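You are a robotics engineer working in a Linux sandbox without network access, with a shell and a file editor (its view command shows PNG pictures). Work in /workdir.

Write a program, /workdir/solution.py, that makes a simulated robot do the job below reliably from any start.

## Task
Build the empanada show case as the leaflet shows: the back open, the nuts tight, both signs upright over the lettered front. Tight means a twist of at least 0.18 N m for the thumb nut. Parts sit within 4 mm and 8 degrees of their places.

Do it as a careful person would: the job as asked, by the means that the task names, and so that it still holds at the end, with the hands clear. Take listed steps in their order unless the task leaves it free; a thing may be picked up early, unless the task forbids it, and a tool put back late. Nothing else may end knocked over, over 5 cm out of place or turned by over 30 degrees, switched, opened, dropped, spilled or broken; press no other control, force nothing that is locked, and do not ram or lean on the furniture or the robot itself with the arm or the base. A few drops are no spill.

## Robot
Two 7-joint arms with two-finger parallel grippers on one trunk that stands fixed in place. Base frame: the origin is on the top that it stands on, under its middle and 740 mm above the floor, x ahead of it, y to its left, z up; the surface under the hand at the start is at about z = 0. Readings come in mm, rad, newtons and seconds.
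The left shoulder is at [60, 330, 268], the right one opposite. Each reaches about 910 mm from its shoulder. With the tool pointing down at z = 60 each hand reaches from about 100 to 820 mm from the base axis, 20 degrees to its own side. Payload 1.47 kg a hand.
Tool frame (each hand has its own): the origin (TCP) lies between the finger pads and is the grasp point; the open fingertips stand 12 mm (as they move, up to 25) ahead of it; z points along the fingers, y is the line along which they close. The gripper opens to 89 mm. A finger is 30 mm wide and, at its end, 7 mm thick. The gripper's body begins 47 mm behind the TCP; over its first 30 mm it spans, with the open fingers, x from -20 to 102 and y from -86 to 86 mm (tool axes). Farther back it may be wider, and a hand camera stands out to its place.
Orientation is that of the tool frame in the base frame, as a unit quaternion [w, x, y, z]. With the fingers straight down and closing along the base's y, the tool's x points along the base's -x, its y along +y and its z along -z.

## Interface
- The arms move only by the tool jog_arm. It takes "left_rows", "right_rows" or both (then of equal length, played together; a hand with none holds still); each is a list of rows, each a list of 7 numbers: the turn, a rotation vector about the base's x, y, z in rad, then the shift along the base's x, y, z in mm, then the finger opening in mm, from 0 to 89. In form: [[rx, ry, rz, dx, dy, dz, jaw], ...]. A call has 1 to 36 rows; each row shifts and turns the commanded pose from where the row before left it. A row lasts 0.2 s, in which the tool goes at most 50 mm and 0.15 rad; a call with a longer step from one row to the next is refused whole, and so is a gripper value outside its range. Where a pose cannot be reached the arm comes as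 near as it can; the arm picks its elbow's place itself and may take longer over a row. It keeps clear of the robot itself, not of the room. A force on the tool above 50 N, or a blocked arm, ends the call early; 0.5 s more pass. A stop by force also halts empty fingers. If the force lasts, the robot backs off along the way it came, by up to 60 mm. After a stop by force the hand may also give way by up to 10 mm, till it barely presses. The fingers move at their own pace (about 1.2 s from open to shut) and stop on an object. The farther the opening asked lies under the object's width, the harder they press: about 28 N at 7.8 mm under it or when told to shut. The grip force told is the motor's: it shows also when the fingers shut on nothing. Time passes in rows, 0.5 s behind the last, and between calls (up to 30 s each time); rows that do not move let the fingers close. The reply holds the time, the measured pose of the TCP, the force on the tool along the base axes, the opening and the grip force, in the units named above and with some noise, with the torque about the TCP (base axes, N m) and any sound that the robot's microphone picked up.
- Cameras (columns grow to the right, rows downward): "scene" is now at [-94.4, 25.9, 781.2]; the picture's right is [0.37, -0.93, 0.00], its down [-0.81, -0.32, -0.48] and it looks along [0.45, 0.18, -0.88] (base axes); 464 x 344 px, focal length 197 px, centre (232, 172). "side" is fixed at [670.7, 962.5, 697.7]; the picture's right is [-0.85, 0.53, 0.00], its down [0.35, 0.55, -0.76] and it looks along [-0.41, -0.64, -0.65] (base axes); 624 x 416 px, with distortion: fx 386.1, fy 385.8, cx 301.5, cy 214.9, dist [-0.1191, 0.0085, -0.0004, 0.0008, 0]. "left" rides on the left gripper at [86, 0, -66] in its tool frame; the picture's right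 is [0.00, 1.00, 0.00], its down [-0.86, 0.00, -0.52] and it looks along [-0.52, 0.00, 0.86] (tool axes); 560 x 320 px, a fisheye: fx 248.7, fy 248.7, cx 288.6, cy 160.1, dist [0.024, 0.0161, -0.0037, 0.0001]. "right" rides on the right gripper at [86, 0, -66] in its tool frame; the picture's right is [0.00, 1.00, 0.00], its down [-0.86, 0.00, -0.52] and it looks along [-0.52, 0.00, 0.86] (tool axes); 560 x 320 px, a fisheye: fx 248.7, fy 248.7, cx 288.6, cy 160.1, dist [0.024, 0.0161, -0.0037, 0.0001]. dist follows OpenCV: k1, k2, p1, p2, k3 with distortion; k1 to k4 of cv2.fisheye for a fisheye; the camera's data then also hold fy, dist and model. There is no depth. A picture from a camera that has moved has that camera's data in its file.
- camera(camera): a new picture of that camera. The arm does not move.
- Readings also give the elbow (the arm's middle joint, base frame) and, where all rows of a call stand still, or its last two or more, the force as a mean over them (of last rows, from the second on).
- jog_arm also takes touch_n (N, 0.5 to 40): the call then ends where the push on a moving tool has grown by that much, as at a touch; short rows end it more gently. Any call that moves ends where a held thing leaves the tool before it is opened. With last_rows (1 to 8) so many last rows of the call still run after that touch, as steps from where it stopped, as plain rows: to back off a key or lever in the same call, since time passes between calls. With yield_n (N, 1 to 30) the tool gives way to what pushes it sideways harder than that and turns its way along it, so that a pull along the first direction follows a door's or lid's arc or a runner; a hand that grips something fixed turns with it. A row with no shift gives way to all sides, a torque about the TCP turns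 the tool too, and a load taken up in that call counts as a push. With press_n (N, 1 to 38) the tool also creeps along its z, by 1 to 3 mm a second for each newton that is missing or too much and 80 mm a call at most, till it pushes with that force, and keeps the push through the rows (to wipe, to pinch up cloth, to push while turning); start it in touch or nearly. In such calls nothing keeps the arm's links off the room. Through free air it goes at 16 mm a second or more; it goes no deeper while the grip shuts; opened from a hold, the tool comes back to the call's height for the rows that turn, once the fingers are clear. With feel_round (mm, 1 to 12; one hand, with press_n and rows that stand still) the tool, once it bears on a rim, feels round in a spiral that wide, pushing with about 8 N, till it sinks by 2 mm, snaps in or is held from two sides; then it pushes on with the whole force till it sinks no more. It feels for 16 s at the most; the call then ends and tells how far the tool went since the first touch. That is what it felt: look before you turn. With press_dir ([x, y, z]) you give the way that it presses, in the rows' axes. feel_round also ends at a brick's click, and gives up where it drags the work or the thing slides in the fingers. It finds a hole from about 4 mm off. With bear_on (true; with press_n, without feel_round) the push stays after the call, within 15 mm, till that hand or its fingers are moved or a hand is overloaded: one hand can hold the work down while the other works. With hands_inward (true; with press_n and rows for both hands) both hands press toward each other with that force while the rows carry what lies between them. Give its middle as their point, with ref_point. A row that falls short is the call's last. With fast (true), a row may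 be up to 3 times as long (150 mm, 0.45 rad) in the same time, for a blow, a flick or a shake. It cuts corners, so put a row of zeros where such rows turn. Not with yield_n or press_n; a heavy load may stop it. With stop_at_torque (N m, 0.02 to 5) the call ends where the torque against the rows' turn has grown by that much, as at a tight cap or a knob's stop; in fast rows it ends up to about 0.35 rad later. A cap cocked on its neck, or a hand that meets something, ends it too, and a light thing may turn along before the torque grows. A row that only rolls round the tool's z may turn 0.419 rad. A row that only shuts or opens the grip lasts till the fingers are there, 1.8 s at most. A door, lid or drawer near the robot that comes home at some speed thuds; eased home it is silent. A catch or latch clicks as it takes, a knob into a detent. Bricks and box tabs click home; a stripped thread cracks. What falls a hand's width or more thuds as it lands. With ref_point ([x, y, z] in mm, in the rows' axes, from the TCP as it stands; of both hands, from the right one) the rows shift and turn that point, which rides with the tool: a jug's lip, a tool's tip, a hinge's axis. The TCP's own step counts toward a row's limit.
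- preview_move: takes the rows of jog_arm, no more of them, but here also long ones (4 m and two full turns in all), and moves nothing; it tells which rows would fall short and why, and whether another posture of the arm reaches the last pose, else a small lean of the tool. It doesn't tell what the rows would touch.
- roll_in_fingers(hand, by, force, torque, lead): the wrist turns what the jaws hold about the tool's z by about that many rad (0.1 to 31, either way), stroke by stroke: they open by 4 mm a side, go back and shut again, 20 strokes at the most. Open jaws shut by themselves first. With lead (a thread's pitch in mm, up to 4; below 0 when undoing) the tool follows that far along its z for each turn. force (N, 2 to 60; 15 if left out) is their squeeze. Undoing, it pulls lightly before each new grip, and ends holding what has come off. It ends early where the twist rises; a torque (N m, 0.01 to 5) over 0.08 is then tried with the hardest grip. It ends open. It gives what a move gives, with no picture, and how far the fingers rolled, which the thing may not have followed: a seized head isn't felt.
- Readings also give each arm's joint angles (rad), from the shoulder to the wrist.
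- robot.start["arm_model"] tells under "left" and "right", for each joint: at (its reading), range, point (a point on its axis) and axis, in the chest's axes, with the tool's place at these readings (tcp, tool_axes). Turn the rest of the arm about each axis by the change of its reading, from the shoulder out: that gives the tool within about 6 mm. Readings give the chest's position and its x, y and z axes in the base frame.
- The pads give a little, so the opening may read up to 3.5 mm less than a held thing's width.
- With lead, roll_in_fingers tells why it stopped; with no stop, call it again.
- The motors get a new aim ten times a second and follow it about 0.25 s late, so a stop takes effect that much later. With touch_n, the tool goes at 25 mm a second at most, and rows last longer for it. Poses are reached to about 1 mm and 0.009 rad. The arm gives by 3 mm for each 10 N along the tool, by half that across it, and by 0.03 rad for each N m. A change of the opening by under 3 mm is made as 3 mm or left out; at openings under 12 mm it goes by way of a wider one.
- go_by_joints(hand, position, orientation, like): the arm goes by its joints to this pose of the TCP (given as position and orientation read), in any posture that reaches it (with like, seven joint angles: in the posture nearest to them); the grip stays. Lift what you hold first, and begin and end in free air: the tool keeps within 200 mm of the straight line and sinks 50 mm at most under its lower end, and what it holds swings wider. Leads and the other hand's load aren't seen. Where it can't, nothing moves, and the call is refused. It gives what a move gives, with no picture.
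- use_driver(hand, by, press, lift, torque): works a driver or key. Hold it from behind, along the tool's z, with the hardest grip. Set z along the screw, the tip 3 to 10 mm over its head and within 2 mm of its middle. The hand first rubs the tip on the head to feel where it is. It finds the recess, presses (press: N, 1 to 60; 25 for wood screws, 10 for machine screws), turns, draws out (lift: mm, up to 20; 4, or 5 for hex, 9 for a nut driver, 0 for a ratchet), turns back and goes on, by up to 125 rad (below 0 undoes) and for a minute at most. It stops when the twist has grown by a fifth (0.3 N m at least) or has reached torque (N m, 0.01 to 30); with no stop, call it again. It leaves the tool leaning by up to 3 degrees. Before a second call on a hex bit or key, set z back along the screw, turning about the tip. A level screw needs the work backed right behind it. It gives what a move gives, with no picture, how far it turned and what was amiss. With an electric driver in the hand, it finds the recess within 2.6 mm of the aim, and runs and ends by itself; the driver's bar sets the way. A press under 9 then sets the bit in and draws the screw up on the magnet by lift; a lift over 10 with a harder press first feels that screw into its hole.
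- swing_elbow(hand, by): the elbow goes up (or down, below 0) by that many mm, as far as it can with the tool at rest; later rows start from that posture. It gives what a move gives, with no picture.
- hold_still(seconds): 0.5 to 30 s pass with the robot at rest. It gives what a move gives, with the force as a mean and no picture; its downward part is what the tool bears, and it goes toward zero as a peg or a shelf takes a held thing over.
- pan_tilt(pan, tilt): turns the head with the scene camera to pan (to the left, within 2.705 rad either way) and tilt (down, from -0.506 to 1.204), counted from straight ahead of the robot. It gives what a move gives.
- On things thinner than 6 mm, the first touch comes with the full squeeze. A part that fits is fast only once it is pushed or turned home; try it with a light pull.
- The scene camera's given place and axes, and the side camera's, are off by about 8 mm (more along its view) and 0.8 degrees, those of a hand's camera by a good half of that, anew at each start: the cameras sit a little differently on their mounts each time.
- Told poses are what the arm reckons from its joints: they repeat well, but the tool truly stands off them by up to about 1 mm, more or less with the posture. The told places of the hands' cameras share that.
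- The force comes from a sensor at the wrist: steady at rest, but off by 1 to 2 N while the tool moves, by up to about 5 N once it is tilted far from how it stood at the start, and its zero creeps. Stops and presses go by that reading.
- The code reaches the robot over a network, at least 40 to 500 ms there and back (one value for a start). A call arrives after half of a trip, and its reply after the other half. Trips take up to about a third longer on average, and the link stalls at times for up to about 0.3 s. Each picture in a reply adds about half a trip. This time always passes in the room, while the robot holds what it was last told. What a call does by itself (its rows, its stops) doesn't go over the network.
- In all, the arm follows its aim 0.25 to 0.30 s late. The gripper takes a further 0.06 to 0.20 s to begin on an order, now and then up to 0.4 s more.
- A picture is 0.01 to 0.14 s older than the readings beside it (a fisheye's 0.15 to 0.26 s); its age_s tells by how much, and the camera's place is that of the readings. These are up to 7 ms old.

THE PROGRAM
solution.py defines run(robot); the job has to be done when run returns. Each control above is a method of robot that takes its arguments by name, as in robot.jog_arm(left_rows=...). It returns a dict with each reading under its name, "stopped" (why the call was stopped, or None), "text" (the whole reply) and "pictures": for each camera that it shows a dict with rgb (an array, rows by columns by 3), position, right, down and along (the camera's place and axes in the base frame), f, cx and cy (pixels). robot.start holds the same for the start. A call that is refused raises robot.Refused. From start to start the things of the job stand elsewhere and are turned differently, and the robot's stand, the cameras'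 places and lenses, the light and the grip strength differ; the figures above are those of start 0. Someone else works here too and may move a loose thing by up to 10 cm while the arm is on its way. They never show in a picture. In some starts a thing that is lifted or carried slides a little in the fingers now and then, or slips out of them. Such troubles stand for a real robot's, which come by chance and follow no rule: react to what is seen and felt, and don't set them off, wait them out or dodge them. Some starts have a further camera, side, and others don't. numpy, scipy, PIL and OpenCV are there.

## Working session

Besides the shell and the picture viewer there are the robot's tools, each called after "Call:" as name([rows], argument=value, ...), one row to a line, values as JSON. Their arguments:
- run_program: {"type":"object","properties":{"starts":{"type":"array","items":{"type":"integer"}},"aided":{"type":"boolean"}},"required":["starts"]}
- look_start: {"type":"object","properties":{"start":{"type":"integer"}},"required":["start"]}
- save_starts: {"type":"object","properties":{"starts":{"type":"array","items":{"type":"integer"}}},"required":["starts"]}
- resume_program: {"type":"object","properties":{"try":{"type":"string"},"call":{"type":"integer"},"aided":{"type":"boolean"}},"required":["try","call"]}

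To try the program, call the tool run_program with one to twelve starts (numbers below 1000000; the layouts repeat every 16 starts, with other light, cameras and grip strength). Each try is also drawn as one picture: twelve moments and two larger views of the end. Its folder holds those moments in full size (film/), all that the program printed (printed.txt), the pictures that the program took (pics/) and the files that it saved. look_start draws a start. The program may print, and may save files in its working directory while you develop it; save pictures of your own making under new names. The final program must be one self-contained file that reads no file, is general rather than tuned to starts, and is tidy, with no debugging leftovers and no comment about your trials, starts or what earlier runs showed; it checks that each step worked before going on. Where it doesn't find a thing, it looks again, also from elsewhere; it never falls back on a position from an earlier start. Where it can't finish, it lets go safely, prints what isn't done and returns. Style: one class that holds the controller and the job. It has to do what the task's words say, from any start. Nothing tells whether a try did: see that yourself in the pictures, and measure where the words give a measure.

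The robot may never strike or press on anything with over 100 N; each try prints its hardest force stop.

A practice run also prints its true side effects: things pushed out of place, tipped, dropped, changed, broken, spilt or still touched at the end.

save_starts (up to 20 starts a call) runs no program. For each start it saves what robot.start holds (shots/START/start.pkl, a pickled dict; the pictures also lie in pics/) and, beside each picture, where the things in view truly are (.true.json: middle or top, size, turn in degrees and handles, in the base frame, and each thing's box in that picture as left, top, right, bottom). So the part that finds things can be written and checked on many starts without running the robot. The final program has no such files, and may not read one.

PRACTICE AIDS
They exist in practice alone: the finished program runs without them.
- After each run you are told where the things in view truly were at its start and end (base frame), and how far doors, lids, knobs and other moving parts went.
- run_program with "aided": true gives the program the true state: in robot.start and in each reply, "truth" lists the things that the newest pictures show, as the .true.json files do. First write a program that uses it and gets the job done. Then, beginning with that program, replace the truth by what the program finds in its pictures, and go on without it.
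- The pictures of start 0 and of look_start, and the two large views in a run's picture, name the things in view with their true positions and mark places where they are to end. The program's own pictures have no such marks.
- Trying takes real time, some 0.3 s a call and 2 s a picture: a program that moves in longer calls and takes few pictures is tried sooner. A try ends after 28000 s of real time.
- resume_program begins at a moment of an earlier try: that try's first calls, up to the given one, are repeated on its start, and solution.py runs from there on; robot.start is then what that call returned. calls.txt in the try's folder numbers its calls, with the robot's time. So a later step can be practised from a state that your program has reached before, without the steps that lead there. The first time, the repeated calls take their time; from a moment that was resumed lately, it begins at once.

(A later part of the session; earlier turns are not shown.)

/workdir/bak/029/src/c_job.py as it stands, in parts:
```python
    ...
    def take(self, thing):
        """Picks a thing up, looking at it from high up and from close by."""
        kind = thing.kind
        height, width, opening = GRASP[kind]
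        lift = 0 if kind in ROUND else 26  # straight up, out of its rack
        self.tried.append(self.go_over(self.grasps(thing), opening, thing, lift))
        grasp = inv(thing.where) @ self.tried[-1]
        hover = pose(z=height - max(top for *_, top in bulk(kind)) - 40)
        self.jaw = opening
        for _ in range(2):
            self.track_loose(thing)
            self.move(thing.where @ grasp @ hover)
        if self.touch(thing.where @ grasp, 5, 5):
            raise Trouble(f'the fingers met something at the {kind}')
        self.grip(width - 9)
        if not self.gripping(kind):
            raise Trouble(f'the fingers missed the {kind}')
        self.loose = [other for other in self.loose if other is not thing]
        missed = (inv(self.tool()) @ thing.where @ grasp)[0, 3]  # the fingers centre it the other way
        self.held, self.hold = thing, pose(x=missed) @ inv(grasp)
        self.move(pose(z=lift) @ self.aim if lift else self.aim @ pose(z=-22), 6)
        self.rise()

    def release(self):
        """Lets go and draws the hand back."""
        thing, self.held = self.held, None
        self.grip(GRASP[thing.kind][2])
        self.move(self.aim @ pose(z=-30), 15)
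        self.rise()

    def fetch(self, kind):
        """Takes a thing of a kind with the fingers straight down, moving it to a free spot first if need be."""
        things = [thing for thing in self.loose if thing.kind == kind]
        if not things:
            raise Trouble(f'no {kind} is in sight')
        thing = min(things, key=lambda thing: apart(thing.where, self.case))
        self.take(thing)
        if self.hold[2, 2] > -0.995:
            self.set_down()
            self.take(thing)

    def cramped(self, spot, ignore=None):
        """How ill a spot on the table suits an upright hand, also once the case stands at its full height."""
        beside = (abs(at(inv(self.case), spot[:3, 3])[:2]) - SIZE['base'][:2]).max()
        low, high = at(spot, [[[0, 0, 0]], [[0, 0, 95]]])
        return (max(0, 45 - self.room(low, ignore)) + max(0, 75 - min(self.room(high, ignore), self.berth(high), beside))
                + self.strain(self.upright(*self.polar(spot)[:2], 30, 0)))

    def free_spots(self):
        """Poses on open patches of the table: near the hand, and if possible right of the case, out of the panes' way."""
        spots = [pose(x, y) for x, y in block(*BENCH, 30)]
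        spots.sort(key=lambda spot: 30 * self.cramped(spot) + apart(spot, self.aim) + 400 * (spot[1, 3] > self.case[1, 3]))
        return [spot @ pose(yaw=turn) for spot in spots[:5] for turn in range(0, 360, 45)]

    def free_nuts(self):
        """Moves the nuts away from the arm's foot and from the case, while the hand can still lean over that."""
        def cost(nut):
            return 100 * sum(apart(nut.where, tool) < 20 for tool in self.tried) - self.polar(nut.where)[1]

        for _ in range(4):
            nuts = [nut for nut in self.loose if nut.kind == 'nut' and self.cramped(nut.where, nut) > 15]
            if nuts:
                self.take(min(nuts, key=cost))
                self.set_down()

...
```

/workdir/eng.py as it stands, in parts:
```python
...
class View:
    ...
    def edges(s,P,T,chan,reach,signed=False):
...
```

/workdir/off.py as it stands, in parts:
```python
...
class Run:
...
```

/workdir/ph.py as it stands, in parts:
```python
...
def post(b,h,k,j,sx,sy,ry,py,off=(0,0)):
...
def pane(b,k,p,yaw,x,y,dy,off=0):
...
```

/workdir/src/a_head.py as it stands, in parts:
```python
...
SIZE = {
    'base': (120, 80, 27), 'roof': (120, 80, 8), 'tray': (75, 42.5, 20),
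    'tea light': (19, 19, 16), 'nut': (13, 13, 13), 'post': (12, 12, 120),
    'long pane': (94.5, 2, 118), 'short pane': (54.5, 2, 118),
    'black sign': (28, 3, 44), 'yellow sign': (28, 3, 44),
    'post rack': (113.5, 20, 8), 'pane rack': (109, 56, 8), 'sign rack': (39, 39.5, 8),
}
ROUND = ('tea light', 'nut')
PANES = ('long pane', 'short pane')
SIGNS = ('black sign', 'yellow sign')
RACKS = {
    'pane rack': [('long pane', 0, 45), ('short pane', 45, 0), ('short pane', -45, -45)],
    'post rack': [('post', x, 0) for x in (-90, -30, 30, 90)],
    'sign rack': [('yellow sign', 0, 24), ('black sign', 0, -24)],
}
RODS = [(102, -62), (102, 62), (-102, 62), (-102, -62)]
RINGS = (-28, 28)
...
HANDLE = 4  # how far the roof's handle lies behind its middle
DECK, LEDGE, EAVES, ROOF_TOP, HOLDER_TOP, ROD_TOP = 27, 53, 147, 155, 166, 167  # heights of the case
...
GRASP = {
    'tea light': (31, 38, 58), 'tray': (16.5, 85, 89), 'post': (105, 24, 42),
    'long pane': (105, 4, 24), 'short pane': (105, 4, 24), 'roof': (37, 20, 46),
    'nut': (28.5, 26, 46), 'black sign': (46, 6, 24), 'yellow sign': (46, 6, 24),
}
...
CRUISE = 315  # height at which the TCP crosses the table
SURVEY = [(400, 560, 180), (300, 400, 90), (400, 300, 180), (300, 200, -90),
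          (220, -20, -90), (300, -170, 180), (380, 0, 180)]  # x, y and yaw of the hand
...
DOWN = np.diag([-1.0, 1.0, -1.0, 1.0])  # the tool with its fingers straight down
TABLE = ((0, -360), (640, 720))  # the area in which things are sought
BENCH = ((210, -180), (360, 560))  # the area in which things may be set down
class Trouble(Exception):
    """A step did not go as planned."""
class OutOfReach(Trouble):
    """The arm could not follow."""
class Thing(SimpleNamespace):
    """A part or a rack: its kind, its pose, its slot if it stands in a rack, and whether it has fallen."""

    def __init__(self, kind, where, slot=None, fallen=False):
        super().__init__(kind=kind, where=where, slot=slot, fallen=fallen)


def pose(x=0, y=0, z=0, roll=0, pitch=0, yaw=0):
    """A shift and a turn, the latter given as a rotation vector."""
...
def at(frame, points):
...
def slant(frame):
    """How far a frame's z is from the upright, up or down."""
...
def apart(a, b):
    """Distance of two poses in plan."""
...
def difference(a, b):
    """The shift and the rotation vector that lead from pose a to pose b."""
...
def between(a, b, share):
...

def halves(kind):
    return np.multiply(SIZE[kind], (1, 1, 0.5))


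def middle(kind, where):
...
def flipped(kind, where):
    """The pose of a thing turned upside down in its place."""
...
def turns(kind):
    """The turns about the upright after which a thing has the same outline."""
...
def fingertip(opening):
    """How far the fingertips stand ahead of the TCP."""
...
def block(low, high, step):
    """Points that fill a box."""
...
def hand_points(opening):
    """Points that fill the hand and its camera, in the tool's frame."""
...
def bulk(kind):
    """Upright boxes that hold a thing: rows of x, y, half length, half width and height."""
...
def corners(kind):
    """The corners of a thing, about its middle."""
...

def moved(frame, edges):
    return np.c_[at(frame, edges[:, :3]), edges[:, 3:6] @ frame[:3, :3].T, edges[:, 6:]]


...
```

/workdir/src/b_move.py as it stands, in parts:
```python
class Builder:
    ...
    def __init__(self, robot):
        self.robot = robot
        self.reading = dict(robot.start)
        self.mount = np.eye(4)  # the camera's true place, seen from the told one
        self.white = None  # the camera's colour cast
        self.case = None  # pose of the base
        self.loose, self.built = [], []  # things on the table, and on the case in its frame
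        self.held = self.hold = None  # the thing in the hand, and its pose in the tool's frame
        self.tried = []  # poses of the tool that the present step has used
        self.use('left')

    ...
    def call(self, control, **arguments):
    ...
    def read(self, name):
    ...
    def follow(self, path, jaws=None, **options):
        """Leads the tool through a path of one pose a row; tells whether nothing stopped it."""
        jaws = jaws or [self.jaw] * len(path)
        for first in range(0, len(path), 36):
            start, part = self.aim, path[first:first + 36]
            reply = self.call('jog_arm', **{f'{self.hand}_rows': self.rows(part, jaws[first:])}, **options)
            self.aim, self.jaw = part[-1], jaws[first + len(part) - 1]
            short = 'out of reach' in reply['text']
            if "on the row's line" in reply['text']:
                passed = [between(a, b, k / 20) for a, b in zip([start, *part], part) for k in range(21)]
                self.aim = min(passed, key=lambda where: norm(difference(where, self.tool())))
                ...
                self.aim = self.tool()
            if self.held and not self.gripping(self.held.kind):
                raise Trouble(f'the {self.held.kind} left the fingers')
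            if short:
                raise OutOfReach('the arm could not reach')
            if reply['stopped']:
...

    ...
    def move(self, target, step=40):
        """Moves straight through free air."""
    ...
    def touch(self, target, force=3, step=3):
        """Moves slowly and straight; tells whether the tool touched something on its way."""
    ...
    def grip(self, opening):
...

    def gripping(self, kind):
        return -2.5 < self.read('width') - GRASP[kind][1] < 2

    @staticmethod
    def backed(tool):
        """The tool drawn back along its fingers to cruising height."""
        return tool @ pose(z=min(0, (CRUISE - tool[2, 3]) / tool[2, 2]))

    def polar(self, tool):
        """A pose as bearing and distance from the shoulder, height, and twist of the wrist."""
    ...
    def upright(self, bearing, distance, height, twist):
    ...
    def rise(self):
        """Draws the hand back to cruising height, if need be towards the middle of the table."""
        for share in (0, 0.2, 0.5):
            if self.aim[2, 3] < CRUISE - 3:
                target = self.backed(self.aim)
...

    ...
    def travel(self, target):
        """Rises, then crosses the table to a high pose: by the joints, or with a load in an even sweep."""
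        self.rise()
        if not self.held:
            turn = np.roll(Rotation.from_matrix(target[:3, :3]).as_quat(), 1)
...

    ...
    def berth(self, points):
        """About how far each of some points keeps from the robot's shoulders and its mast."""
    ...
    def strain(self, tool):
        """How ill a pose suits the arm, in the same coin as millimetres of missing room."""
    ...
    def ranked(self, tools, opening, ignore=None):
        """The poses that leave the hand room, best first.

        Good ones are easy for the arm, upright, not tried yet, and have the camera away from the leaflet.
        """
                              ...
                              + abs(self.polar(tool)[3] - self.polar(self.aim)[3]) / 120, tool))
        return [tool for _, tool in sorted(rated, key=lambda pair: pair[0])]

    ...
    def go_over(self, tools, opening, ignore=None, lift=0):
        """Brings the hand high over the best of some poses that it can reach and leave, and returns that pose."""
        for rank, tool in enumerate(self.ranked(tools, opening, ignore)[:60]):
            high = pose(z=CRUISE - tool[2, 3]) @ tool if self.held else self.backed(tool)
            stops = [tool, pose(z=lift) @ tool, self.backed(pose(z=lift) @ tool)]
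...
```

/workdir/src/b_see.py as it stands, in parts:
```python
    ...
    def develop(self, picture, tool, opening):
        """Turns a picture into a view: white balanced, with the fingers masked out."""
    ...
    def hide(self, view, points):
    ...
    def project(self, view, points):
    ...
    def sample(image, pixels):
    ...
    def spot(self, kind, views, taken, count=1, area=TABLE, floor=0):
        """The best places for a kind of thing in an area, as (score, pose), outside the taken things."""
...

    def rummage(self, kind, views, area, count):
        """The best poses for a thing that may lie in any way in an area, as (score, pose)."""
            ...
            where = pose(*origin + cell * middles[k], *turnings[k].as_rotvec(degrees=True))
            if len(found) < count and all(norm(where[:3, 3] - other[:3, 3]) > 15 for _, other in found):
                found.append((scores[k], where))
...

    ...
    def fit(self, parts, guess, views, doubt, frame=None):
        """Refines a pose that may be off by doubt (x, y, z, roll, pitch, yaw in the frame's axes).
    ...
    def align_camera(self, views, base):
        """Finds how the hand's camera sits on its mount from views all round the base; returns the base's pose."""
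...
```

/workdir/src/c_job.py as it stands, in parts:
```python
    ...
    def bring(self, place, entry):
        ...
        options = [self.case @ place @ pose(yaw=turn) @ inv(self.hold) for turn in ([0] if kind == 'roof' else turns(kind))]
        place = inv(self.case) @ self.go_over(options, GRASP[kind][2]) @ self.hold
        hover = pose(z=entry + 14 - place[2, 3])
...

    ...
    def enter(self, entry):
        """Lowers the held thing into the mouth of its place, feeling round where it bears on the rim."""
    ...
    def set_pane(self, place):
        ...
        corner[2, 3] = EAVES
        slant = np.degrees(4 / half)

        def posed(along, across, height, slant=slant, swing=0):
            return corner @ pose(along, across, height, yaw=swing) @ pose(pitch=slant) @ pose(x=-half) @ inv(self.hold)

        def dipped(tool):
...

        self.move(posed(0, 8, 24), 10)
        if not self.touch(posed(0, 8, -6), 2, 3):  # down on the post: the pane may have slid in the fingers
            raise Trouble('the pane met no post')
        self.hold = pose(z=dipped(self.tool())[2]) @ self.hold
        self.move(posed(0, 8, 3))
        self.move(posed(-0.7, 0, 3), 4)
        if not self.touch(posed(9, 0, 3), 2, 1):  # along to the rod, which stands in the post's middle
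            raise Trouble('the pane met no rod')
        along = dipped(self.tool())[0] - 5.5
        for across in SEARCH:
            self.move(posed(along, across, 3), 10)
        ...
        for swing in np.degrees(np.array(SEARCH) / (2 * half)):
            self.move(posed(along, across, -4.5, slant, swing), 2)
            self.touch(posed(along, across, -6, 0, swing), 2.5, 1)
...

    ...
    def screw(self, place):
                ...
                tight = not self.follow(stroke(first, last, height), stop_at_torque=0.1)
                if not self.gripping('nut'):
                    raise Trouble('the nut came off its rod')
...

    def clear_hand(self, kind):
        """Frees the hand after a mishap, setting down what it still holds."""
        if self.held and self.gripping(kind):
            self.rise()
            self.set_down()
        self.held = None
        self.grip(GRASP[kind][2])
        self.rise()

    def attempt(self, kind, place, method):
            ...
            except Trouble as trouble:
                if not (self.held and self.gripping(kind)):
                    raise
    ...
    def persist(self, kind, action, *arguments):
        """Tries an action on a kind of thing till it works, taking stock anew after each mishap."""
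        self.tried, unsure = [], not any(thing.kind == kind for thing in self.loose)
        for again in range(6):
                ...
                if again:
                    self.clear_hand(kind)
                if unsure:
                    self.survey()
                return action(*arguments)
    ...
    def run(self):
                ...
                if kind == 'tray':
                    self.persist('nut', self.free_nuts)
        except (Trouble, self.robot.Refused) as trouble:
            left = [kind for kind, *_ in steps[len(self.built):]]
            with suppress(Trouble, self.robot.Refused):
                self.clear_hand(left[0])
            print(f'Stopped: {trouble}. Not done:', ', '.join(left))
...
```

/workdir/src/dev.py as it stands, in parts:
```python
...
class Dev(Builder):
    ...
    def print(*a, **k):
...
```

```bash
cd /workdir && cat > src/c_find.py <<'E'

    # ---------------------------------------------------------------- keeping track of things

    def look(self):
        self.call('hold_still', seconds=0.5)
        return self.develop(self.call('camera', camera=self.hand)['pictures'][self.hand], self.tool(), self.read('width'))

    def look_round(self, place):
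        """Views of a place from all the sides that the arm gets to with ease."""
        self.grip(89)
        views = []
        for twist in range(-154, 155, 44):
            tools = [self.upright(*self.polar(place)[:2], CRUISE + 10, twist) @ pose(x=away) for away in (160, 110, 60, 0)]
            tools = [tool for tool in tools if self.strain(tool) < 30 and self.berth(at(tool, hand_points(89))).min() > 20]
            with suppress(OutOfReach):
                for tool in tools[:1]:
                    self.travel(tool)
                    views.append(self.look())
        return views

    def has(self, kind):
        return [thing for thing in self.built if thing.kind == kind]

    def stock(self, kind):
        return [thing for thing in self.loose if thing.kind == kind]

    def missing(self, kind):
        return COUNT.get(kind, 1) - len(self.has(kind)) - len(self.stock(kind))

    def calibrate(self, views):
        """Finds the base, with its front towards the robot, and measures the camera's mount on it."""
        score, base = self.spot('base', views, [])[0]
        if score < 0.4:
            raise Trouble('the base is not in sight')
        base = base @ pose(yaw=180 * (base[:2, 1] @ base[:2, 3] < 0))
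        for turn in (90, 0, -90, 180):
            tool = base @ pose(z=CRUISE - 30, yaw=turn) @ pose(x=-60) @ DOWN
            self.travel(tool)
            views = views + [self.look()]
        self.case = self.align_camera(views, base)

    def survey(self, wanted):
        """Looks over the whole table and takes stock, with a closer search if a wanted thing has gone astray."""
        views = []
        for x, y, yaw in SURVEY:
            self.travel(pose(x, y, CRUISE + 55, yaw=yaw) @ pose(pitch=12) @ DOWN)
            views.append(self.look())
        if self.case is None:
            self.calibrate(views)
        elif not self.track_case(views):
            self.seek_case(views)
        before, self.loose = self.loose, []
        for kind in ('roof', *RACKS, 'tray', *ROUND):
            self.identify(kind, views, [thing for thing in before if thing.kind == kind and not thing.astray])
        for rack in [thing for thing in self.loose if thing.kind in RACKS]:
            self.check_slots(rack, views, before)
        self.loose += [thing for thing in before if thing.astray and thing.kind != wanted]
        for thing in before:
            if thing.astray and thing.kind == wanted:
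                self.seek(wanted, thing.where)
        if self.missing(wanted) > 0:
            for _, rough in self.rummage(wanted, views, TABLE, 2, 100):
                if self.missing(wanted) > 0:
                    self.seek(wanted, middle(wanted, rough))

    def identify(self, kind, views, known):
        """Adds the things of a kind that stand on the table to the stock: found by colour, borne out by their edges."""
        doubt = (8, 8, 0, 0, 0, 0 if kind in ROUND else 4)
        fits = [self.fit(kind, thing.where, views, doubt) for thing in known]
        self.loose += [Thing(kind, where) for where, quality in fits if quality > 0.6]
        count = self.missing(kind)
        if count < 1:
            return
        taken = [('base', self.case)] + [(thing.kind, thing.where) for thing in self.loose]
        parts = [(kind, pose())] + [(part, pose(x, y, SIZE[kind][2])) for part, x, y in RACKS.get(kind, [])]
        found = []
        for score, rough in self.spot(kind, views, taken, count + 2):
            options = [rough @ pose(yaw=turn) for turn in (turns(kind) if kind in RACKS else [0])]
            if known and kind in RACKS:
                options = [nearest(options, known[0].where)]
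            where, quality = max((self.fit(parts, option, views, doubt) for option in options), key=lambda fit: fit[1])
            if score + quality > 0.8:
                found.append((score + quality, where))
        self.loose += [Thing(kind, where) for _, where in sorted(found, key=lambda pair: -pair[0])[:count]]
        if kind in RACKS and not found:
            self.loose += known  # something may cover it

    def check_slots(self, rack, views, before):
        """Adds the parts in a rack to the stock. Glass hardly shows from above, so a pane counts till it is taken."""
        for kind, x, y in RACKS[rack.kind]:
            slot, where = (rack.kind, x, y), rack.where @ pose(x, y, SIZE[rack.kind][2])
            if kind in PANES:
                there = any(thing.slot == slot for thing in before) or all(thing.kind != rack.kind for thing in before)
            else:
                where, quality = self.fit(kind, where, views, (2, 2, 0, 0, 0, 1))
                there = quality > 0.55
            if there:
                self.loose.append(Thing(kind, where, slot))

    def seek(self, kind, place):
        """Looks closely round a place for things of a kind, however they lie, and puts them in the stock."""
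        views = self.look_round(place)
        near = [thing for thing in self.stock(kind) if not thing.slot and apart(thing.where, place) < 160]
        self.loose = [thing for thing in self.loose if all(thing is not other for other in near)]
        for _ in range(2 + len(near)):
            roughs = self.rummage(kind, views, place[:2, 3] + [[-190], [190]], 8, 15)
            fits = sorted((self.fit_any(kind, rough, views) for _, rough in roughs), key=lambda fit: -fit[1])
            fits = [self.fit_any(kind, where, views) for where, _ in fits[:3]]
            where, quality = max(fits, key=lambda fit: fit[1], default=(None, 0))
            if quality < (0.45 if kind in PANES else 0.62) or self.room(middle(kind, where)[None, :3, 3]) < -3:
                break
            if kind in SIGNS and self.upside_down(where, views):
                where = flipped(kind, where)
            self.loose.append(Thing(kind, rested(kind, where)))
            if self.missing(kind) < 1 and len(near) < 2:
                break

    def fit_any(self, kind, rough, views):
        """The exact pose of a thing that may lie in any way, and the share of its edges that bear it out."""
        if kind in ROUND:
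            rough = pose(*middle(kind, rough)[:3, 3] - [0, 0, halves(kind)[2]])
        elif rough[2, 2] < 0:
            rough = flipped(kind, rough)
        twists, twist = {'post': ((0, 22, 45, 67), 11), 'roof': ((0, 180), 4)}.get(kind, ((0,), 4 * (kind not in ROUND)))
        fits = [self.fit(kind, rough @ pose(yaw=turn), views, (5, 5, 5, 4, 4, twist), middle(kind, rough)) for turn in twists]
        where = max(fits, key=lambda fit: fit[1])[0]
        return self.fit(kind, where, views, (3, 3, 14 if kind == 'post' else 3, 2, 2, twist), middle(kind, where))

    def upside_down(self, sign, views):
        """Tells whether the lettering, which belongs in the upper half of a sign, is in the lower half of its pose."""
        votes = 0
        for view in views:
            eye = at(inv(sign), view.told[:3, 3])
            face = np.copysign(3, eye[1])
            pixels = self.project(view, at(sign, [block((-22, face, low), (22, face, low + 8), 1) for low in (11, 25)]))
            if self.sample(view.free, pixels).all():
                lower, upper = self.sample(view.rgb, pixels).std(1).sum(1)
                votes += (eye[1] / norm(eye)) ** 2 * (lower - upper) / (lower + upper + 5)
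        return votes > 0

    def landmarks(self):
        """The parts of the case that show where it stands, as far as it is built."""
        tips = [('rod tip', pose(x, y)) for x, y in RODS]
        if self.has('roof'):
            nuts = [('nut', nut.where) for nut in self.has('nut')]
            return [('roof', pose(z=EAVES))] + nuts + tips[len(nuts):]
        rods = [('rod', place) for _, place in tips if all(apart(place, post.where) > 1 for post in self.has('post'))]
        rings = [] if self.has('tray') else [('ring', pose(x, 0, DECK)) for x in RINGS]
        return [('base', pose())] + tips + rods + rings

    def track_case(self, views, doubt=(3, 3, 0, 0, 0, 1)):
        """Follows small shifts of the case; tells whether it is still there."""
        where, quality = self.fit(self.landmarks(), self.case, views, doubt)
        if quality > 0.4:
            self.case = where
        return quality > 0.4

    def seek_case(self, views):
        kind, height = ('roof', EAVES) if self.has('roof') else ('base', 0)
        _, rough = self.spot(kind, views, [], floor=height)[0]
        self.case = rough @ pose(z=-height, yaw=180 * (rough[:2, 0] @ self.case[:2, 0] < 0))
        if not self.track_case(views, (8, 8, 0, 0, 0, 4)):
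            raise Trouble('the case is not in sight')

    def track_loose(self, thing):
        """Takes a new look at a thing on the table; a thin one in a rack is placed with the help of the rack."""
        kind = thing.kind
        parts = [] if kind in PANES else [(kind, pose())]
        if thing.slot and kind != 'post':
            rack, x, y = thing.slot
            parts.append((rack, pose(-x, -y, -SIZE[rack][2])))
        doubt = (7, 7, 0, 0, 0, 0 if kind in ROUND else 4)
        where, quality = self.fit(parts, thing.where, [self.look()], doubt, pose(*middle(kind, thing.where)[:3, 3]))
        if quality < 0.35:
            raise Trouble(f'the {kind} is not where it was')
        thing.where = where

    def track_held(self, view):
        """Measures how far the held thing has slid down in the fingers, then masks it out of the view."""
        kind = self.held.kind
        if kind not in PANES + SIGNS:
            doubt = (4, 0, 10, 0, 3, 0) if kind in ('tray', 'roof') else (0, 0, 10, 0, 0, 0)
            fits = [self.fit(kind, view.tool @ self.hold @ pose(z=-slide), [view], doubt) for slide in (4, 18, 30)]
            where, quality = max(fits, key=lambda fit: fit[1] - abs((inv(self.hold) @ inv(view.tool) @ fit[0])[2, 3]) / 300)
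            if quality > 0.4:
                self.hold = inv(view.tool) @ where
        self.mask_held(view, kind, self.hold)

    def mask_held(self, view, kind, hold):
        half_x, half_y, height = np.add(SIZE[kind], 1)
        self.hide(view, at(view.tool @ hold, block((-half_x, -half_y, 0), (half_x, half_y, height), 10)))
E
cat > src/c_hand.py <<'E'

    # ---------------------------------------------------------------- taking and setting down

    def grasps(self, thing):
        """The ways to take a thing, in groups, of which the first that has one within reach is used."""
        kind, where = thing.kind, thing.where
        if kind in SIGNS and slant(where) > 50 or where[2, 2] < -0.5:
            return pinches(kind, where, (37, 45, 53)), pinches(kind, where, (90, 75, 110, 130))
        grasps = [where @ pose(0, HANDLE * (kind == 'roof'), GRASP[kind][0], yaw=turn) for turn in turns(kind)]
        cramped = thing.astray or self.cramped(where, thing) > 0 or self.berth(at(where, [[0, 0, 250]]))[0] < 100
        if cramped and kind in ROUND:  # lean about the low corner of the fingertips
            grasps += [grasp @ pose(z=(8 - shift) * np.sin(np.radians(lean)) - 23.5, pitch=side * lean) @ pose(-shift * side, 0, 25)
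                       for grasp in grasps for lean, shift in ((12, 8), (22, 8), (30, 8), (26, 3), (32, 4)) for side in (1, -1)]
        grasps = [grasp @ DOWN for grasp in grasps]
        if cramped and kind == 'post':
            return grasps + pinches(kind, where, (30, 42, 54)), pinches(kind, where, (90, 72))
        return grasps,

    def approach(self, groups, opening, thing, lift):
        for tools in groups:
            with suppress(OutOfReach):
                self.tried.append(self.go_over(tools, opening, thing, lift))
                self.jaw = self.opening = opening
                return self.tried[-1]
        raise OutOfReach(f'the hand finds no way to the {thing.kind}')

    def shut_on(self, thing, width):
        self.width = width
        self.grip(width - 9)
        if not self.gripping():
            raise Trouble(f'the fingers missed the {thing.kind}')
        self.held, self.loose = thing, [other for other in self.loose if other is not thing]

    def take(self, thing):
        """Picks a thing up, looking at it from high up and from close by."""
        kind = thing.kind
        height, width, opening = GRASP[kind]
        by_edges = kind in SIGNS and thing.where[2, 2] < np.cos(np.radians(50))
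        if by_edges:
            width, opening = 2 * SIZE[kind][0], 2 * SIZE[kind][0] + 9
        lift = 0 if kind in ROUND else 26  # straight up, out of its rack
        tool = self.approach(self.grasps(thing), opening, thing, lift)
        if kind == 'post' and tool[:3, 2] @ thing.where[:3, 2] > 0:
            thing.where = flipped(kind, thing.where)
        grasp = inv(thing.where) @ tool
        hover = pose(z=height - max(top for *_, top in bulk(kind)) - 40)
        for _ in range(2):
            self.track_loose(thing)
            self.move(thing.where @ grasp @ hover)
        if self.touch(pose(z=3 * by_edges) @ thing.where @ grasp, 5, 5):
            raise Trouble(f'the fingers met something at the {kind}')
        if by_edges and self.touch(pose(z=-6.5) @ self.aim, 1.5, 1):  # down to what it lies on
            self.move(pose(z=1.5) @ self.aim)
        self.shut_on(thing, width)
        missed = (inv(self.tool()) @ thing.where @ grasp)[0, 3]  # the fingers centre it the other way
        self.hold = pose(x=missed) @ inv(grasp)
        self.move(pose(z=lift) @ self.aim if lift else self.aim @ pose(z=-22), 6)
        self.rise()

    def scoop(self, pane):
        """Takes a fallen pane by an edge; if it lies flat, the lower finger first tips it up into line with the hand."""
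        kind, opening = pane.kind, 36

        def around(edge, side, tilt, depth, gap):
            """The tool with an edge so deep between the fingers and so far over the lower one, and steeper by a tilt."""
            return edge @ pose(roll=-tilt) @ pose(0, opening / 2 - 2 - gap, fingertip(opening) - depth, yaw=side) @ DOWN

        for tilt, depth, gap in ((0, 32, 16), (0, 22, 6), (18, 24, 4), (33, 18, 3), (46, 14, 3)):
            bites = [bite for bite in edge_bites(kind, pane.where) if tilt < 20 or bite[3] < 40]
            tools = [around(edge, side, tilt, depth, gap) for _, edge, side, _ in bites]
            with suppress(OutOfReach):
                tool = self.approach([tools], opening, pane, 60)
                break
        else:
            raise OutOfReach(f'the hand finds no way to the {kind}')
        where, edge, side, _ = bites[[other is tool for other in tools].index(True)]
        self.move(tool @ pose(z=-45))
        if self.touch(tool, 3, 3):
            raise Trouble(f'the fingers met something at the {kind}')
        if tilt:
            hinge = edge @ pose(z=at(inv(edge) @ middle(kind, where), corners(kind))[:, 2].min())
            if not self.follow([around(hinge @ pose(roll=-tipped) @ inv(hinge) @ edge, side, tilt - tipped, depth, 0)
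                                for tipped in np.linspace(0, tilt, 2 + tilt // 4)]):
                raise Trouble(f'the {kind} would not tip up')
        self.shut_on(pane, GRASP[kind][1])
        self.hold = inv(around(edge, side, 0, depth, opening / 2 - 2)) @ where
        self.cruise = CRUISE + 85  # it may hang by a corner
        self.move(pose(z=30) @ self.aim, 6)
        self.rise()

    def regrip(self):
        """Lets the held pane stand between loosened fingers, and brings them to the middle of its top edge."""
        pane, self.held, self.cruise = self.held, None, CRUISE
        self.loose.append(pane)
        self.grip(13)
        self.move(nearest(self.grasps(pane)[0], self.aim), 6)
        self.shut_on(pane, GRASP[pane.kind][1])
        self.hold = inv(self.aim) @ pane.where
        self.rise()

    def release(self):
        """Lets go and draws the hand back."""
        self.held = None
        self.grip(self.opening)
        self.move(self.aim @ pose(z=-30), 15)
        self.rise()

    def fetch(self, kind):
        """Takes a thing of a kind, a stray one first, and changes the grasp till the fingers point along its upright."""
        if not self.stock(kind):
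            raise Trouble(f'no {kind} is in sight')
        thing = min(self.stock(kind), key=lambda thing: (not thing.astray, apart(thing.where, self.case)))
        if kind in PANES and thing.astray:
            self.scoop(thing)
            self.stand()
            self.opening = GRASP[kind][2]
            return self.regrip()
        for _ in range(4):
            self.take(thing)
            if self.hold[2, 2] < -0.995:
                return
            self.set_down()
        raise Trouble(f'the {kind} could not be taken from above')

    def cramped(self, spot, ignore=None):
        """How ill a spot on the table suits an upright hand, also once the case stands at its full height."""
        beside = (abs(at(inv(self.case), spot[:3, 3])[:2]) - SIZE['base'][:2]).max()
        low, high = at(spot, [[[0, 0, 0]], [[0, 0, 95]]])
        return (max(0, 45 - self.room(low, ignore)) + max(0, 75 - min(self.room(high, ignore), self.berth(high)[0], beside))
                + self.strain(self.upright(*self.polar(spot)[:2], 30, 0)))

    def free_spots(self, kind, rest):
        """Poses on open patches of the table: near the hand, and if possible right of the case, out of the panes' way."""
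        spots = [pose(x, y) for x, y in block(*BENCH, 30)]
        spots.sort(key=lambda spot: 30 * self.cramped(spot) + apart(spot, self.aim) + 400 * (spot[1, 3] > self.case[1, 3]))
        spots = [spot @ pose(yaw=turn) @ rest for spot in spots[:20] for turn in range(0, 360, 45)]
        spots = (spot for spot in spots if self.room(at(middle(kind, spot), block(-halves(kind), halves(kind), 15))) > 12)
        if slant(rest) > 45:  # it is to be taken from there with a leaning hand
            spots = (spot for spot in spots if any(self.strain(tool) < 10 for tool in self.ranked(pinches(kind, spot, [45]), 65)))
        return list(itertools.islice(spots, 32))

    def free_nuts(self):
        """Moves the nuts away from the arm's foot and from the case, while the hand can still lean over that."""
        def cost(nut):
            return 100 * sum(apart(nut.where, tool) < 20 for tool in self.tried) - self.polar(nut.where)[1]

        for _ in range(4):
            nuts = [nut for nut in self.stock('nut') if nut.astray or self.cramped(nut.where, nut) > 20]
            if nuts:
                self.take(min(nuts, key=cost))
                self.set_down()

    def stand(self):
        """Stands the held thing on a free patch of the table, or lays it there if it is held from the side.

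        A wide thing, or a thin one from a rack, goes back to where it was.
        """
        thing, kind, rest = self.held, self.held.kind, pose()
        if self.hold[2, 2] > -0.45:
            x, y = -self.hold[2, :2] / norm(self.hold[2, :2])
            rest = pose(z=SIZE[kind][1], roll=90 * y, pitch=-90 * x) @ pose(z=-halves(kind)[2])
        if kind == 'post':
            thing.slot = None
        spots = [thing.where] if thing.slot or kind in ('tray', 'roof') else self.free_spots(kind, rest)
        thing.where = self.go_over([spot @ inv(self.hold) for spot in spots], self.opening) @ self.hold
        self.move(pose(z=45) @ thing.where @ inv(self.hold))
        if thing.slot:
            self.enter(thing.where[2, 3] + 10)
        if not self.touch(pose(z=-20) @ thing.where @ inv(self.hold), 2, 4):
            raise Trouble(f'the {kind} met no table')

    def set_down(self):
        self.stand()
        self.loose.append(self.held)
        self.release()
E
python3 - <<'E'
s=open('/workdir/src/a_head.py').read()
s=s.replace('''    """A part or a rack: its kind, its pose, its slot if it stands in a rack, and whether it has fallen."""

    def __init__(self, kind, where, slot=None, fallen=False):
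        super().__init__(kind=kind, where=where, slot=slot, fallen=fallen)
''','''    """A part or a rack: its kind, its pose, and its slot (rack, x, y) if it stands in one."""

    def __init__(self, kind, where, slot=None):
        super().__init__(kind=kind, where=where, slot=slot)

    @property
    def astray(self):
        """Whether it is neither in its rack nor, if it has none, upright on the table."""
        if self.kind in ('post', *PANES, *SIGNS):
            return not self.slot
        return norm(self.where[2] - [0, 0, 1, 0]) > 0.01
''')
s=s.replace("ROUND = (","COUNT = {'tea light': 2, 'post': 4, 'short pane': 2, 'nut': 4}\nROUND = (")
s=s.replace('''def halves(kind):''','''def nearest(poses, other):
    return min(poses, key=lambda where: norm(difference(where, other)[3:]))


def halves(kind):''')
s=s.replace('''def moved(frame, edges):''','''def rested(kind, where):
    """A measured pose, made level and put on the table if it is as good as that."""
    centre = middle(kind, where)
    axis = abs(centre[2, :3]).argmax()
    x, y, _ = np.degrees(centre[:3, axis] * np.sign(centre[2, axis]))
    level = pose(*centre[:3, 3], roll=y, pitch=-x) @ pose(*-centre[:3, 3]) @ centre
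    if abs(at(level, corners(kind)) - at(centre, corners(kind)))[:, 2].max() > 4:
        return where
    if level[2, 3] < halves(kind)[axis] + 4:
        level[2, 3] = halves(kind)[axis]
    return level @ pose(z=-halves(kind)[2])


def pinches(kind, where, leans):
    """Tool poses that take a post or a sign by its flanks near its top, leaning by some angles from its upright.

    One corner of the fingertips reaches nearly across the thing. A post has two tops.
    """
    if kind == 'post':
        height, depth, tip, ends, sides = 98, 9, 25, (where, flipped(kind, where)), turns(kind)
    else:
        height, depth, tip, ends, sides = 37, 2.5, 21.5, (where,), (90, 270)
    return [end @ pose(z=height, yaw=turn) @ pose(-side * depth, pitch=side * lean) @ pose(15 * side, 0, tip) @ DOWN
            if lean <= 90 else end @ pose(z=height - 30, yaw=turn) @ pose(-side * depth, pitch=side * lean) @ pose(-15 * side, 0, tip) @ DOWN
            for end in ends for turn in sides for side in (1, -1) for lean in leans]


def edge_bites(kind, where):
    """Places at which a pane can be taken and then stood upright.

    Each is the pane's pose with that edge as its top, a frame on the edge with z towards the hand and y on the
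    upper side, the turn of the hand that keeps its camera off the pane, and how far the hand is from square.
    """
    half, _, height = SIZE[kind]
    places = [(x, height, 0, 0) for x in np.linspace(17 - half, half - 17, 7)]
    for k in (1, -1):
        places += [(k * x, height, k * lean, lean) for x in (0, half / 2, half - 12) for lean in (22, 45)]
        places += [(k * half, height - down, k * 55, 35) for down in (15, 40)]
    bites = []
    for end in (where, flipped(kind, where)):
        end = end @ pose(yaw=180 * (end[2, 1] < 0))
        bites += [(end, end @ pose(x, 0, z, pitch=lean), side, askew)
                  for x, z, lean, askew in places for side in (0, 180) if lean * (side - 90) <= 0]
    return bites


def moved(frame, edges):''')
open('/workdir/src/a_head.py','w').write(s)

s=open('/workdir/src/b_see.py').read()
s=s.replace("def rummage(self, kind, views, area, count):","def rummage(self, kind, views, area, count, spacing):").replace("other[:3, 3]) > 15 for","other[:3, 3]) > spacing for")
open('/workdir/src/b_see.py','w').write(s)

s=open('/workdir/src/b_move.py').read()
s=s.replace("""        self.tried = []  # poses""","""        self.width, self.opening = 0, 89  # the width of what the fingers last took, and the opening that frees it
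        self.cruise = CRUISE
        self.tried = []  # poses""")
s=s.replace("""            if self.held and not self.gripping(self.held.kind):
                raise Trouble(f'the {self.held.kind} left the fingers')
""","""            if self.held and not self.gripping():
                kind, self.held = self.held.kind, None
                self.loose.append(Thing(kind, pose(z=1) @ self.aim @ self.hold))
                raise Trouble(f'the {kind} left the fingers')
""")
s=s.replace("""    def gripping(self, kind):
        return -2.5 < self.read('width') - GRASP[kind][1] < 2

    @staticmethod
    def backed(tool):
        \"\"\"The tool drawn back along its fingers to cruising height.\"\"\"
        return tool @ pose(z=min(0, (CRUISE - tool[2, 3]) / tool[2, 2]))
""","""    def gripping(self):
        return -2.5 < self.read('width') - self.width < 2

    def backed(self, tool):
        \"\"\"The tool drawn back along its fingers and up to cruising height.\"\"\"
        tool = tool @ pose(z=np.clip((self.cruise - tool[2, 3]) / tool[2, 2], -160, 0))
        return pose(z=max(0, self.cruise - tool[2, 3])) @ tool
""")
s=s.replace("if self.aim[2, 3] < CRUISE - 3:","if self.aim[2, 3] < self.cruise - 3:").replace("high = pose(z=CRUISE - tool[2, 3]) @ tool","high = pose(z=self.cruise - tool[2, 3]) @ tool")
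a=s.index("        Good ones are easy"); b=s.index("        return [tool for _, tool in sorted(rated")
s=s[:a]+'''        Good ones are easy for the arm, upright, not tried yet, and keep away from the leaflet behind the things.
        """
        hand, rated = hand_points(opening), []
        for tool in sorted((tool for tool in tools if tool[2, 2] < -0.47), key=self.strain)[:160]:
            back, high = tool @ pose(z=-50), self.backed(tool)
            way = [tool] if slant(tool) < 3 else [tool, back, between(back, high, 0.35)]
            points = np.vstack([at(where, hand) for where in way])
            x, y, z = points.T
            room = self.room(points, ignore) if z.min() > 0 else -9
            if room > -1:
                room = min(room, self.berth(points).min())
                rated.append((max(0, 20 - room) + 4 * max(0, 4 - room) + max(map(self.strain, [*way, high]))
                              + 30 * sum(norm(difference(tool, other)) < 14 for other in self.tried)
                              + 12 * (slant(tool) > 8) + slant(tool) / 5 + ((x - 0.3 * z - 400)[y < 330].max(initial=0) / 35) ** 2
                              + abs(self.polar(tool)[3] - self.polar(self.aim)[3]) / 120, tool))
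'''+s[b:]
open('/workdir/src/b_move.py','w').write(s)

s=open('/workdir/src/c_job.py').read()
s=s.replace("self.go_over(options, GRASP[kind][2])","self.go_over(options, self.opening)")
s=s.replace("""        self.move(posed(0, 8, 24), 10)
        if not self.touch(posed(0, 8, -6), 2, 3):""","""        self.move(posed(4, 8, 30), 10)
        if not self.touch(posed(4, 8, -6), 2, 3):""")
s=s.replace("""        self.move(posed(0, 8, 3))
        self.move(posed(-0.7, 0, 3), 4)
        if not self.touch(posed(9, 0, 3), 2, 1):  # along to the rod, which stands in the post's middle
            raise Trouble('the pane met no rod')
        along = dipped(self.tool())[0] - 5.5
""","""        self.follow([posed(4, 8, 3), posed(4, 8, 3), posed(-7, 8, 3), posed(-7, 8, 3)])
        self.move(posed(-7, 0, 3, swing=-slant), 4)  # the far end stays beside its rod
        if not self.touch(posed(15, 0, 3, swing=-slant), 2, 1.2):  # along to the rod, which stands in the post's middle
            raise Trouble('the pane met no rod')
        along = dipped(self.tool())[0] - 5.5
        self.move(posed(along, 0, 3, swing=-slant))
""")
s=s.replace("slant = np.degrees(4 / half)","dip = np.degrees(4 / half)").replace("slant=slant, swing=0","dip=dip, swing=0").replace("pose(pitch=slant)","pose(pitch=dip)").replace("swing=-slant","swing=-dip").replace("-4.5, slant, swing)","-4.5, dip, swing)")
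s=s.replace("self.gripping('nut')","self.gripping()")
s=s.replace('''    def clear_hand(self, kind):
        """Frees the hand after a mishap, setting down what it still holds."""
        if self.held and self.gripping(kind):
            self.rise()
            self.set_down()
        self.held = None
        self.grip(GRASP[kind][2])
        self.rise()
''','''    def clear_hand(self):
        """Frees the hand after a mishap, setting down what it still holds."""
        if self.held:
            self.rise()
            self.set_down()
        self.cruise = CRUISE
        self.grip(self.opening)
        self.rise()
''')
s=s.replace("if not (self.held and self.gripping(kind)):","if not self.held:")
s=s.replace("self.tried, unsure = [], not any(thing.kind == kind for thing in self.loose)","self.tried, unsure = [], not self.stock(kind)").replace("self.clear_hand(kind)","self.clear_hand()").replace("self.survey()","self.survey(kind)").replace("self.clear_hand(left[0])","self.clear_hand()")
s=s.replace("""                    self.persist('nut', self.free_nuts)
""","""                    with suppress(Trouble):
                        self.persist('nut', self.free_nuts)
                    self.clear_hand()
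""")
open('/workdir/src/c_job.py','w').write(s)
E
cat > t.py <<'E'
from ds import *
r=Run('029_start29'); s=r.s
for i,m in enumerate(r.views):
    if m['held'] and m['held'][0]=='post':
        v=r.view(i); s.held=Thing('post',None); s.hold=m['held'][1].copy(); h0=s.hold.copy()
        T=[t for t in m['truth'] if t['name']=='slotted post']; c=at(v.tool@h0,[0,0,60]); t=min(T,key=lambda t:norm(t['centre']-c))
        s.track_held(v); print(i,'true slide %.1f'%(c[2]-t['centre'][2]),'measured %.1f'%-(inv(h0)@s.hold)[2,3],end=' | ')
print()
for d in ('018_start50','018_start56','018_start62','018_start58','018_start48'):
    r=Run(d); s=r.s; out=[]
    for i,m in enumerate(r.views):
        if m['held'] and m['held'][0] not in PANES+SIGNS:
            v=r.view(i); k=m['held'][0]; s.held=Thing(k,None); s.hold=m['held'][1].copy(); h0=s.hold.copy(); s.track_held(v); out.append('%s %.0f'%(k[:3],-(inv(h0)@s.hold)[2,3]))
    print(d,' '.join(out))
E
python3 t.py
```

```text
18 true slide -0.8 measured -1.3 | 19 true slide 0.8 measured 0.3 | 23 true slide 24.3 measured 23.3 | 24 true slide 24.6 measured 23.6 | 25 true slide 22.8 measured 21.7 | 26 true slide 23.0 measured 21.4 | 27 true slide 20.3 measured 18.5 | 28 true slide 21.9 measured 20.7 | 29 true slide 20.2 measured 19.1 | 30 true slide 19.5 measured 18.3 | 31 true slide 25.5 measured 24.6 | 32 true slide 26.1 measured 25.1 | 33 true slide 22.5 measured 21.3 | 34 true slide 22.6 measured 21.3 | 35 true slide 21.8 measured 20.6 | 36 true slide 19.9 measured 18.7 | 37 true slide 20.9 measured 19.4 | 38 true slide 19.8 measured 18.3 | 39 true slide 21.1 measured 19.4 | 40 true slide 10.1 measured 8.9 | 44 true slide 0.0 measured -0.4 | 48 true slide -0.7 measured -0.0 | 51 true slide -0.1 measured -0.6 | 
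018_start50 tea 0 tea -0 tea 0 tea 0 tra 1 tra -0 pos -1 pos -0 pos 0 pos -0 pos -2 pos -1 roo 0 roo -0 nut -0 nut 0 nut -1 nut 1 nut 0 nut -0 nut 0 nut -0 nut -0 nut 0 nut -1 nut 1 nut 0 nut -0 nut 0 nut 0 nut -0 nut 0 nut 0 nut -0
018_start56 tea 1 tea -0 tea -1 tea -0 tra 1 tra 0 pos 4 pos -1 pos -0 pos 0 pos -0 roo 0 roo 0 nut -1 nut 0 nut -0 nut -0 nut -0 nut -0 nut 0 nut -0 nut -0 nut 0 nut 0 nut 0 nut -1 nut 1 nut -0
018_start62 tea -0 tea 0 tea -2 tea 1 tra 1 tra -0 pos -1 pos -0 pos 1 pos 1 pos -1 roo 1 roo -0 roo 0 roo -0 roo 0 roo -0 roo -0 roo 0 roo -0 roo 0 roo 0 roo 1 roo 1 roo -0 nut 3 nut 0 nut -0 nut -1 nut -0 nut 2 nut -0 nut -0 nut 0 nut 0 nut 0 nut -0 nut 0 nut -0 nut 0 nut 0 nut 0 nut 0
018_start58 tea 1 tea -0 tea -0 tea 0 tra 2 tra -1 pos -0 pos -0 pos -7 pos -6 pos 0 pos 2 pos -1 roo 1 roo 0 nut -0 nut -0 nut 0 nut 1 nut -0 nut 0 nut 0 nut -0 nut 1 nut 0 nut -0 nut 0
018_start48 tea 0 tea 0 tea -0 tea 0 tra 1 tra -0 pos -1 pos -1 pos 0 pos -5 pos 1 pos -1 pos 6 pos -1 roo -1 roo -0 nut -0 nut -0 nut 0 nut 0 nut 0 nut 0 nut -0 nut 0 nut -0 nut -0 nut 0 nut -1 nut 0 nut -0
```

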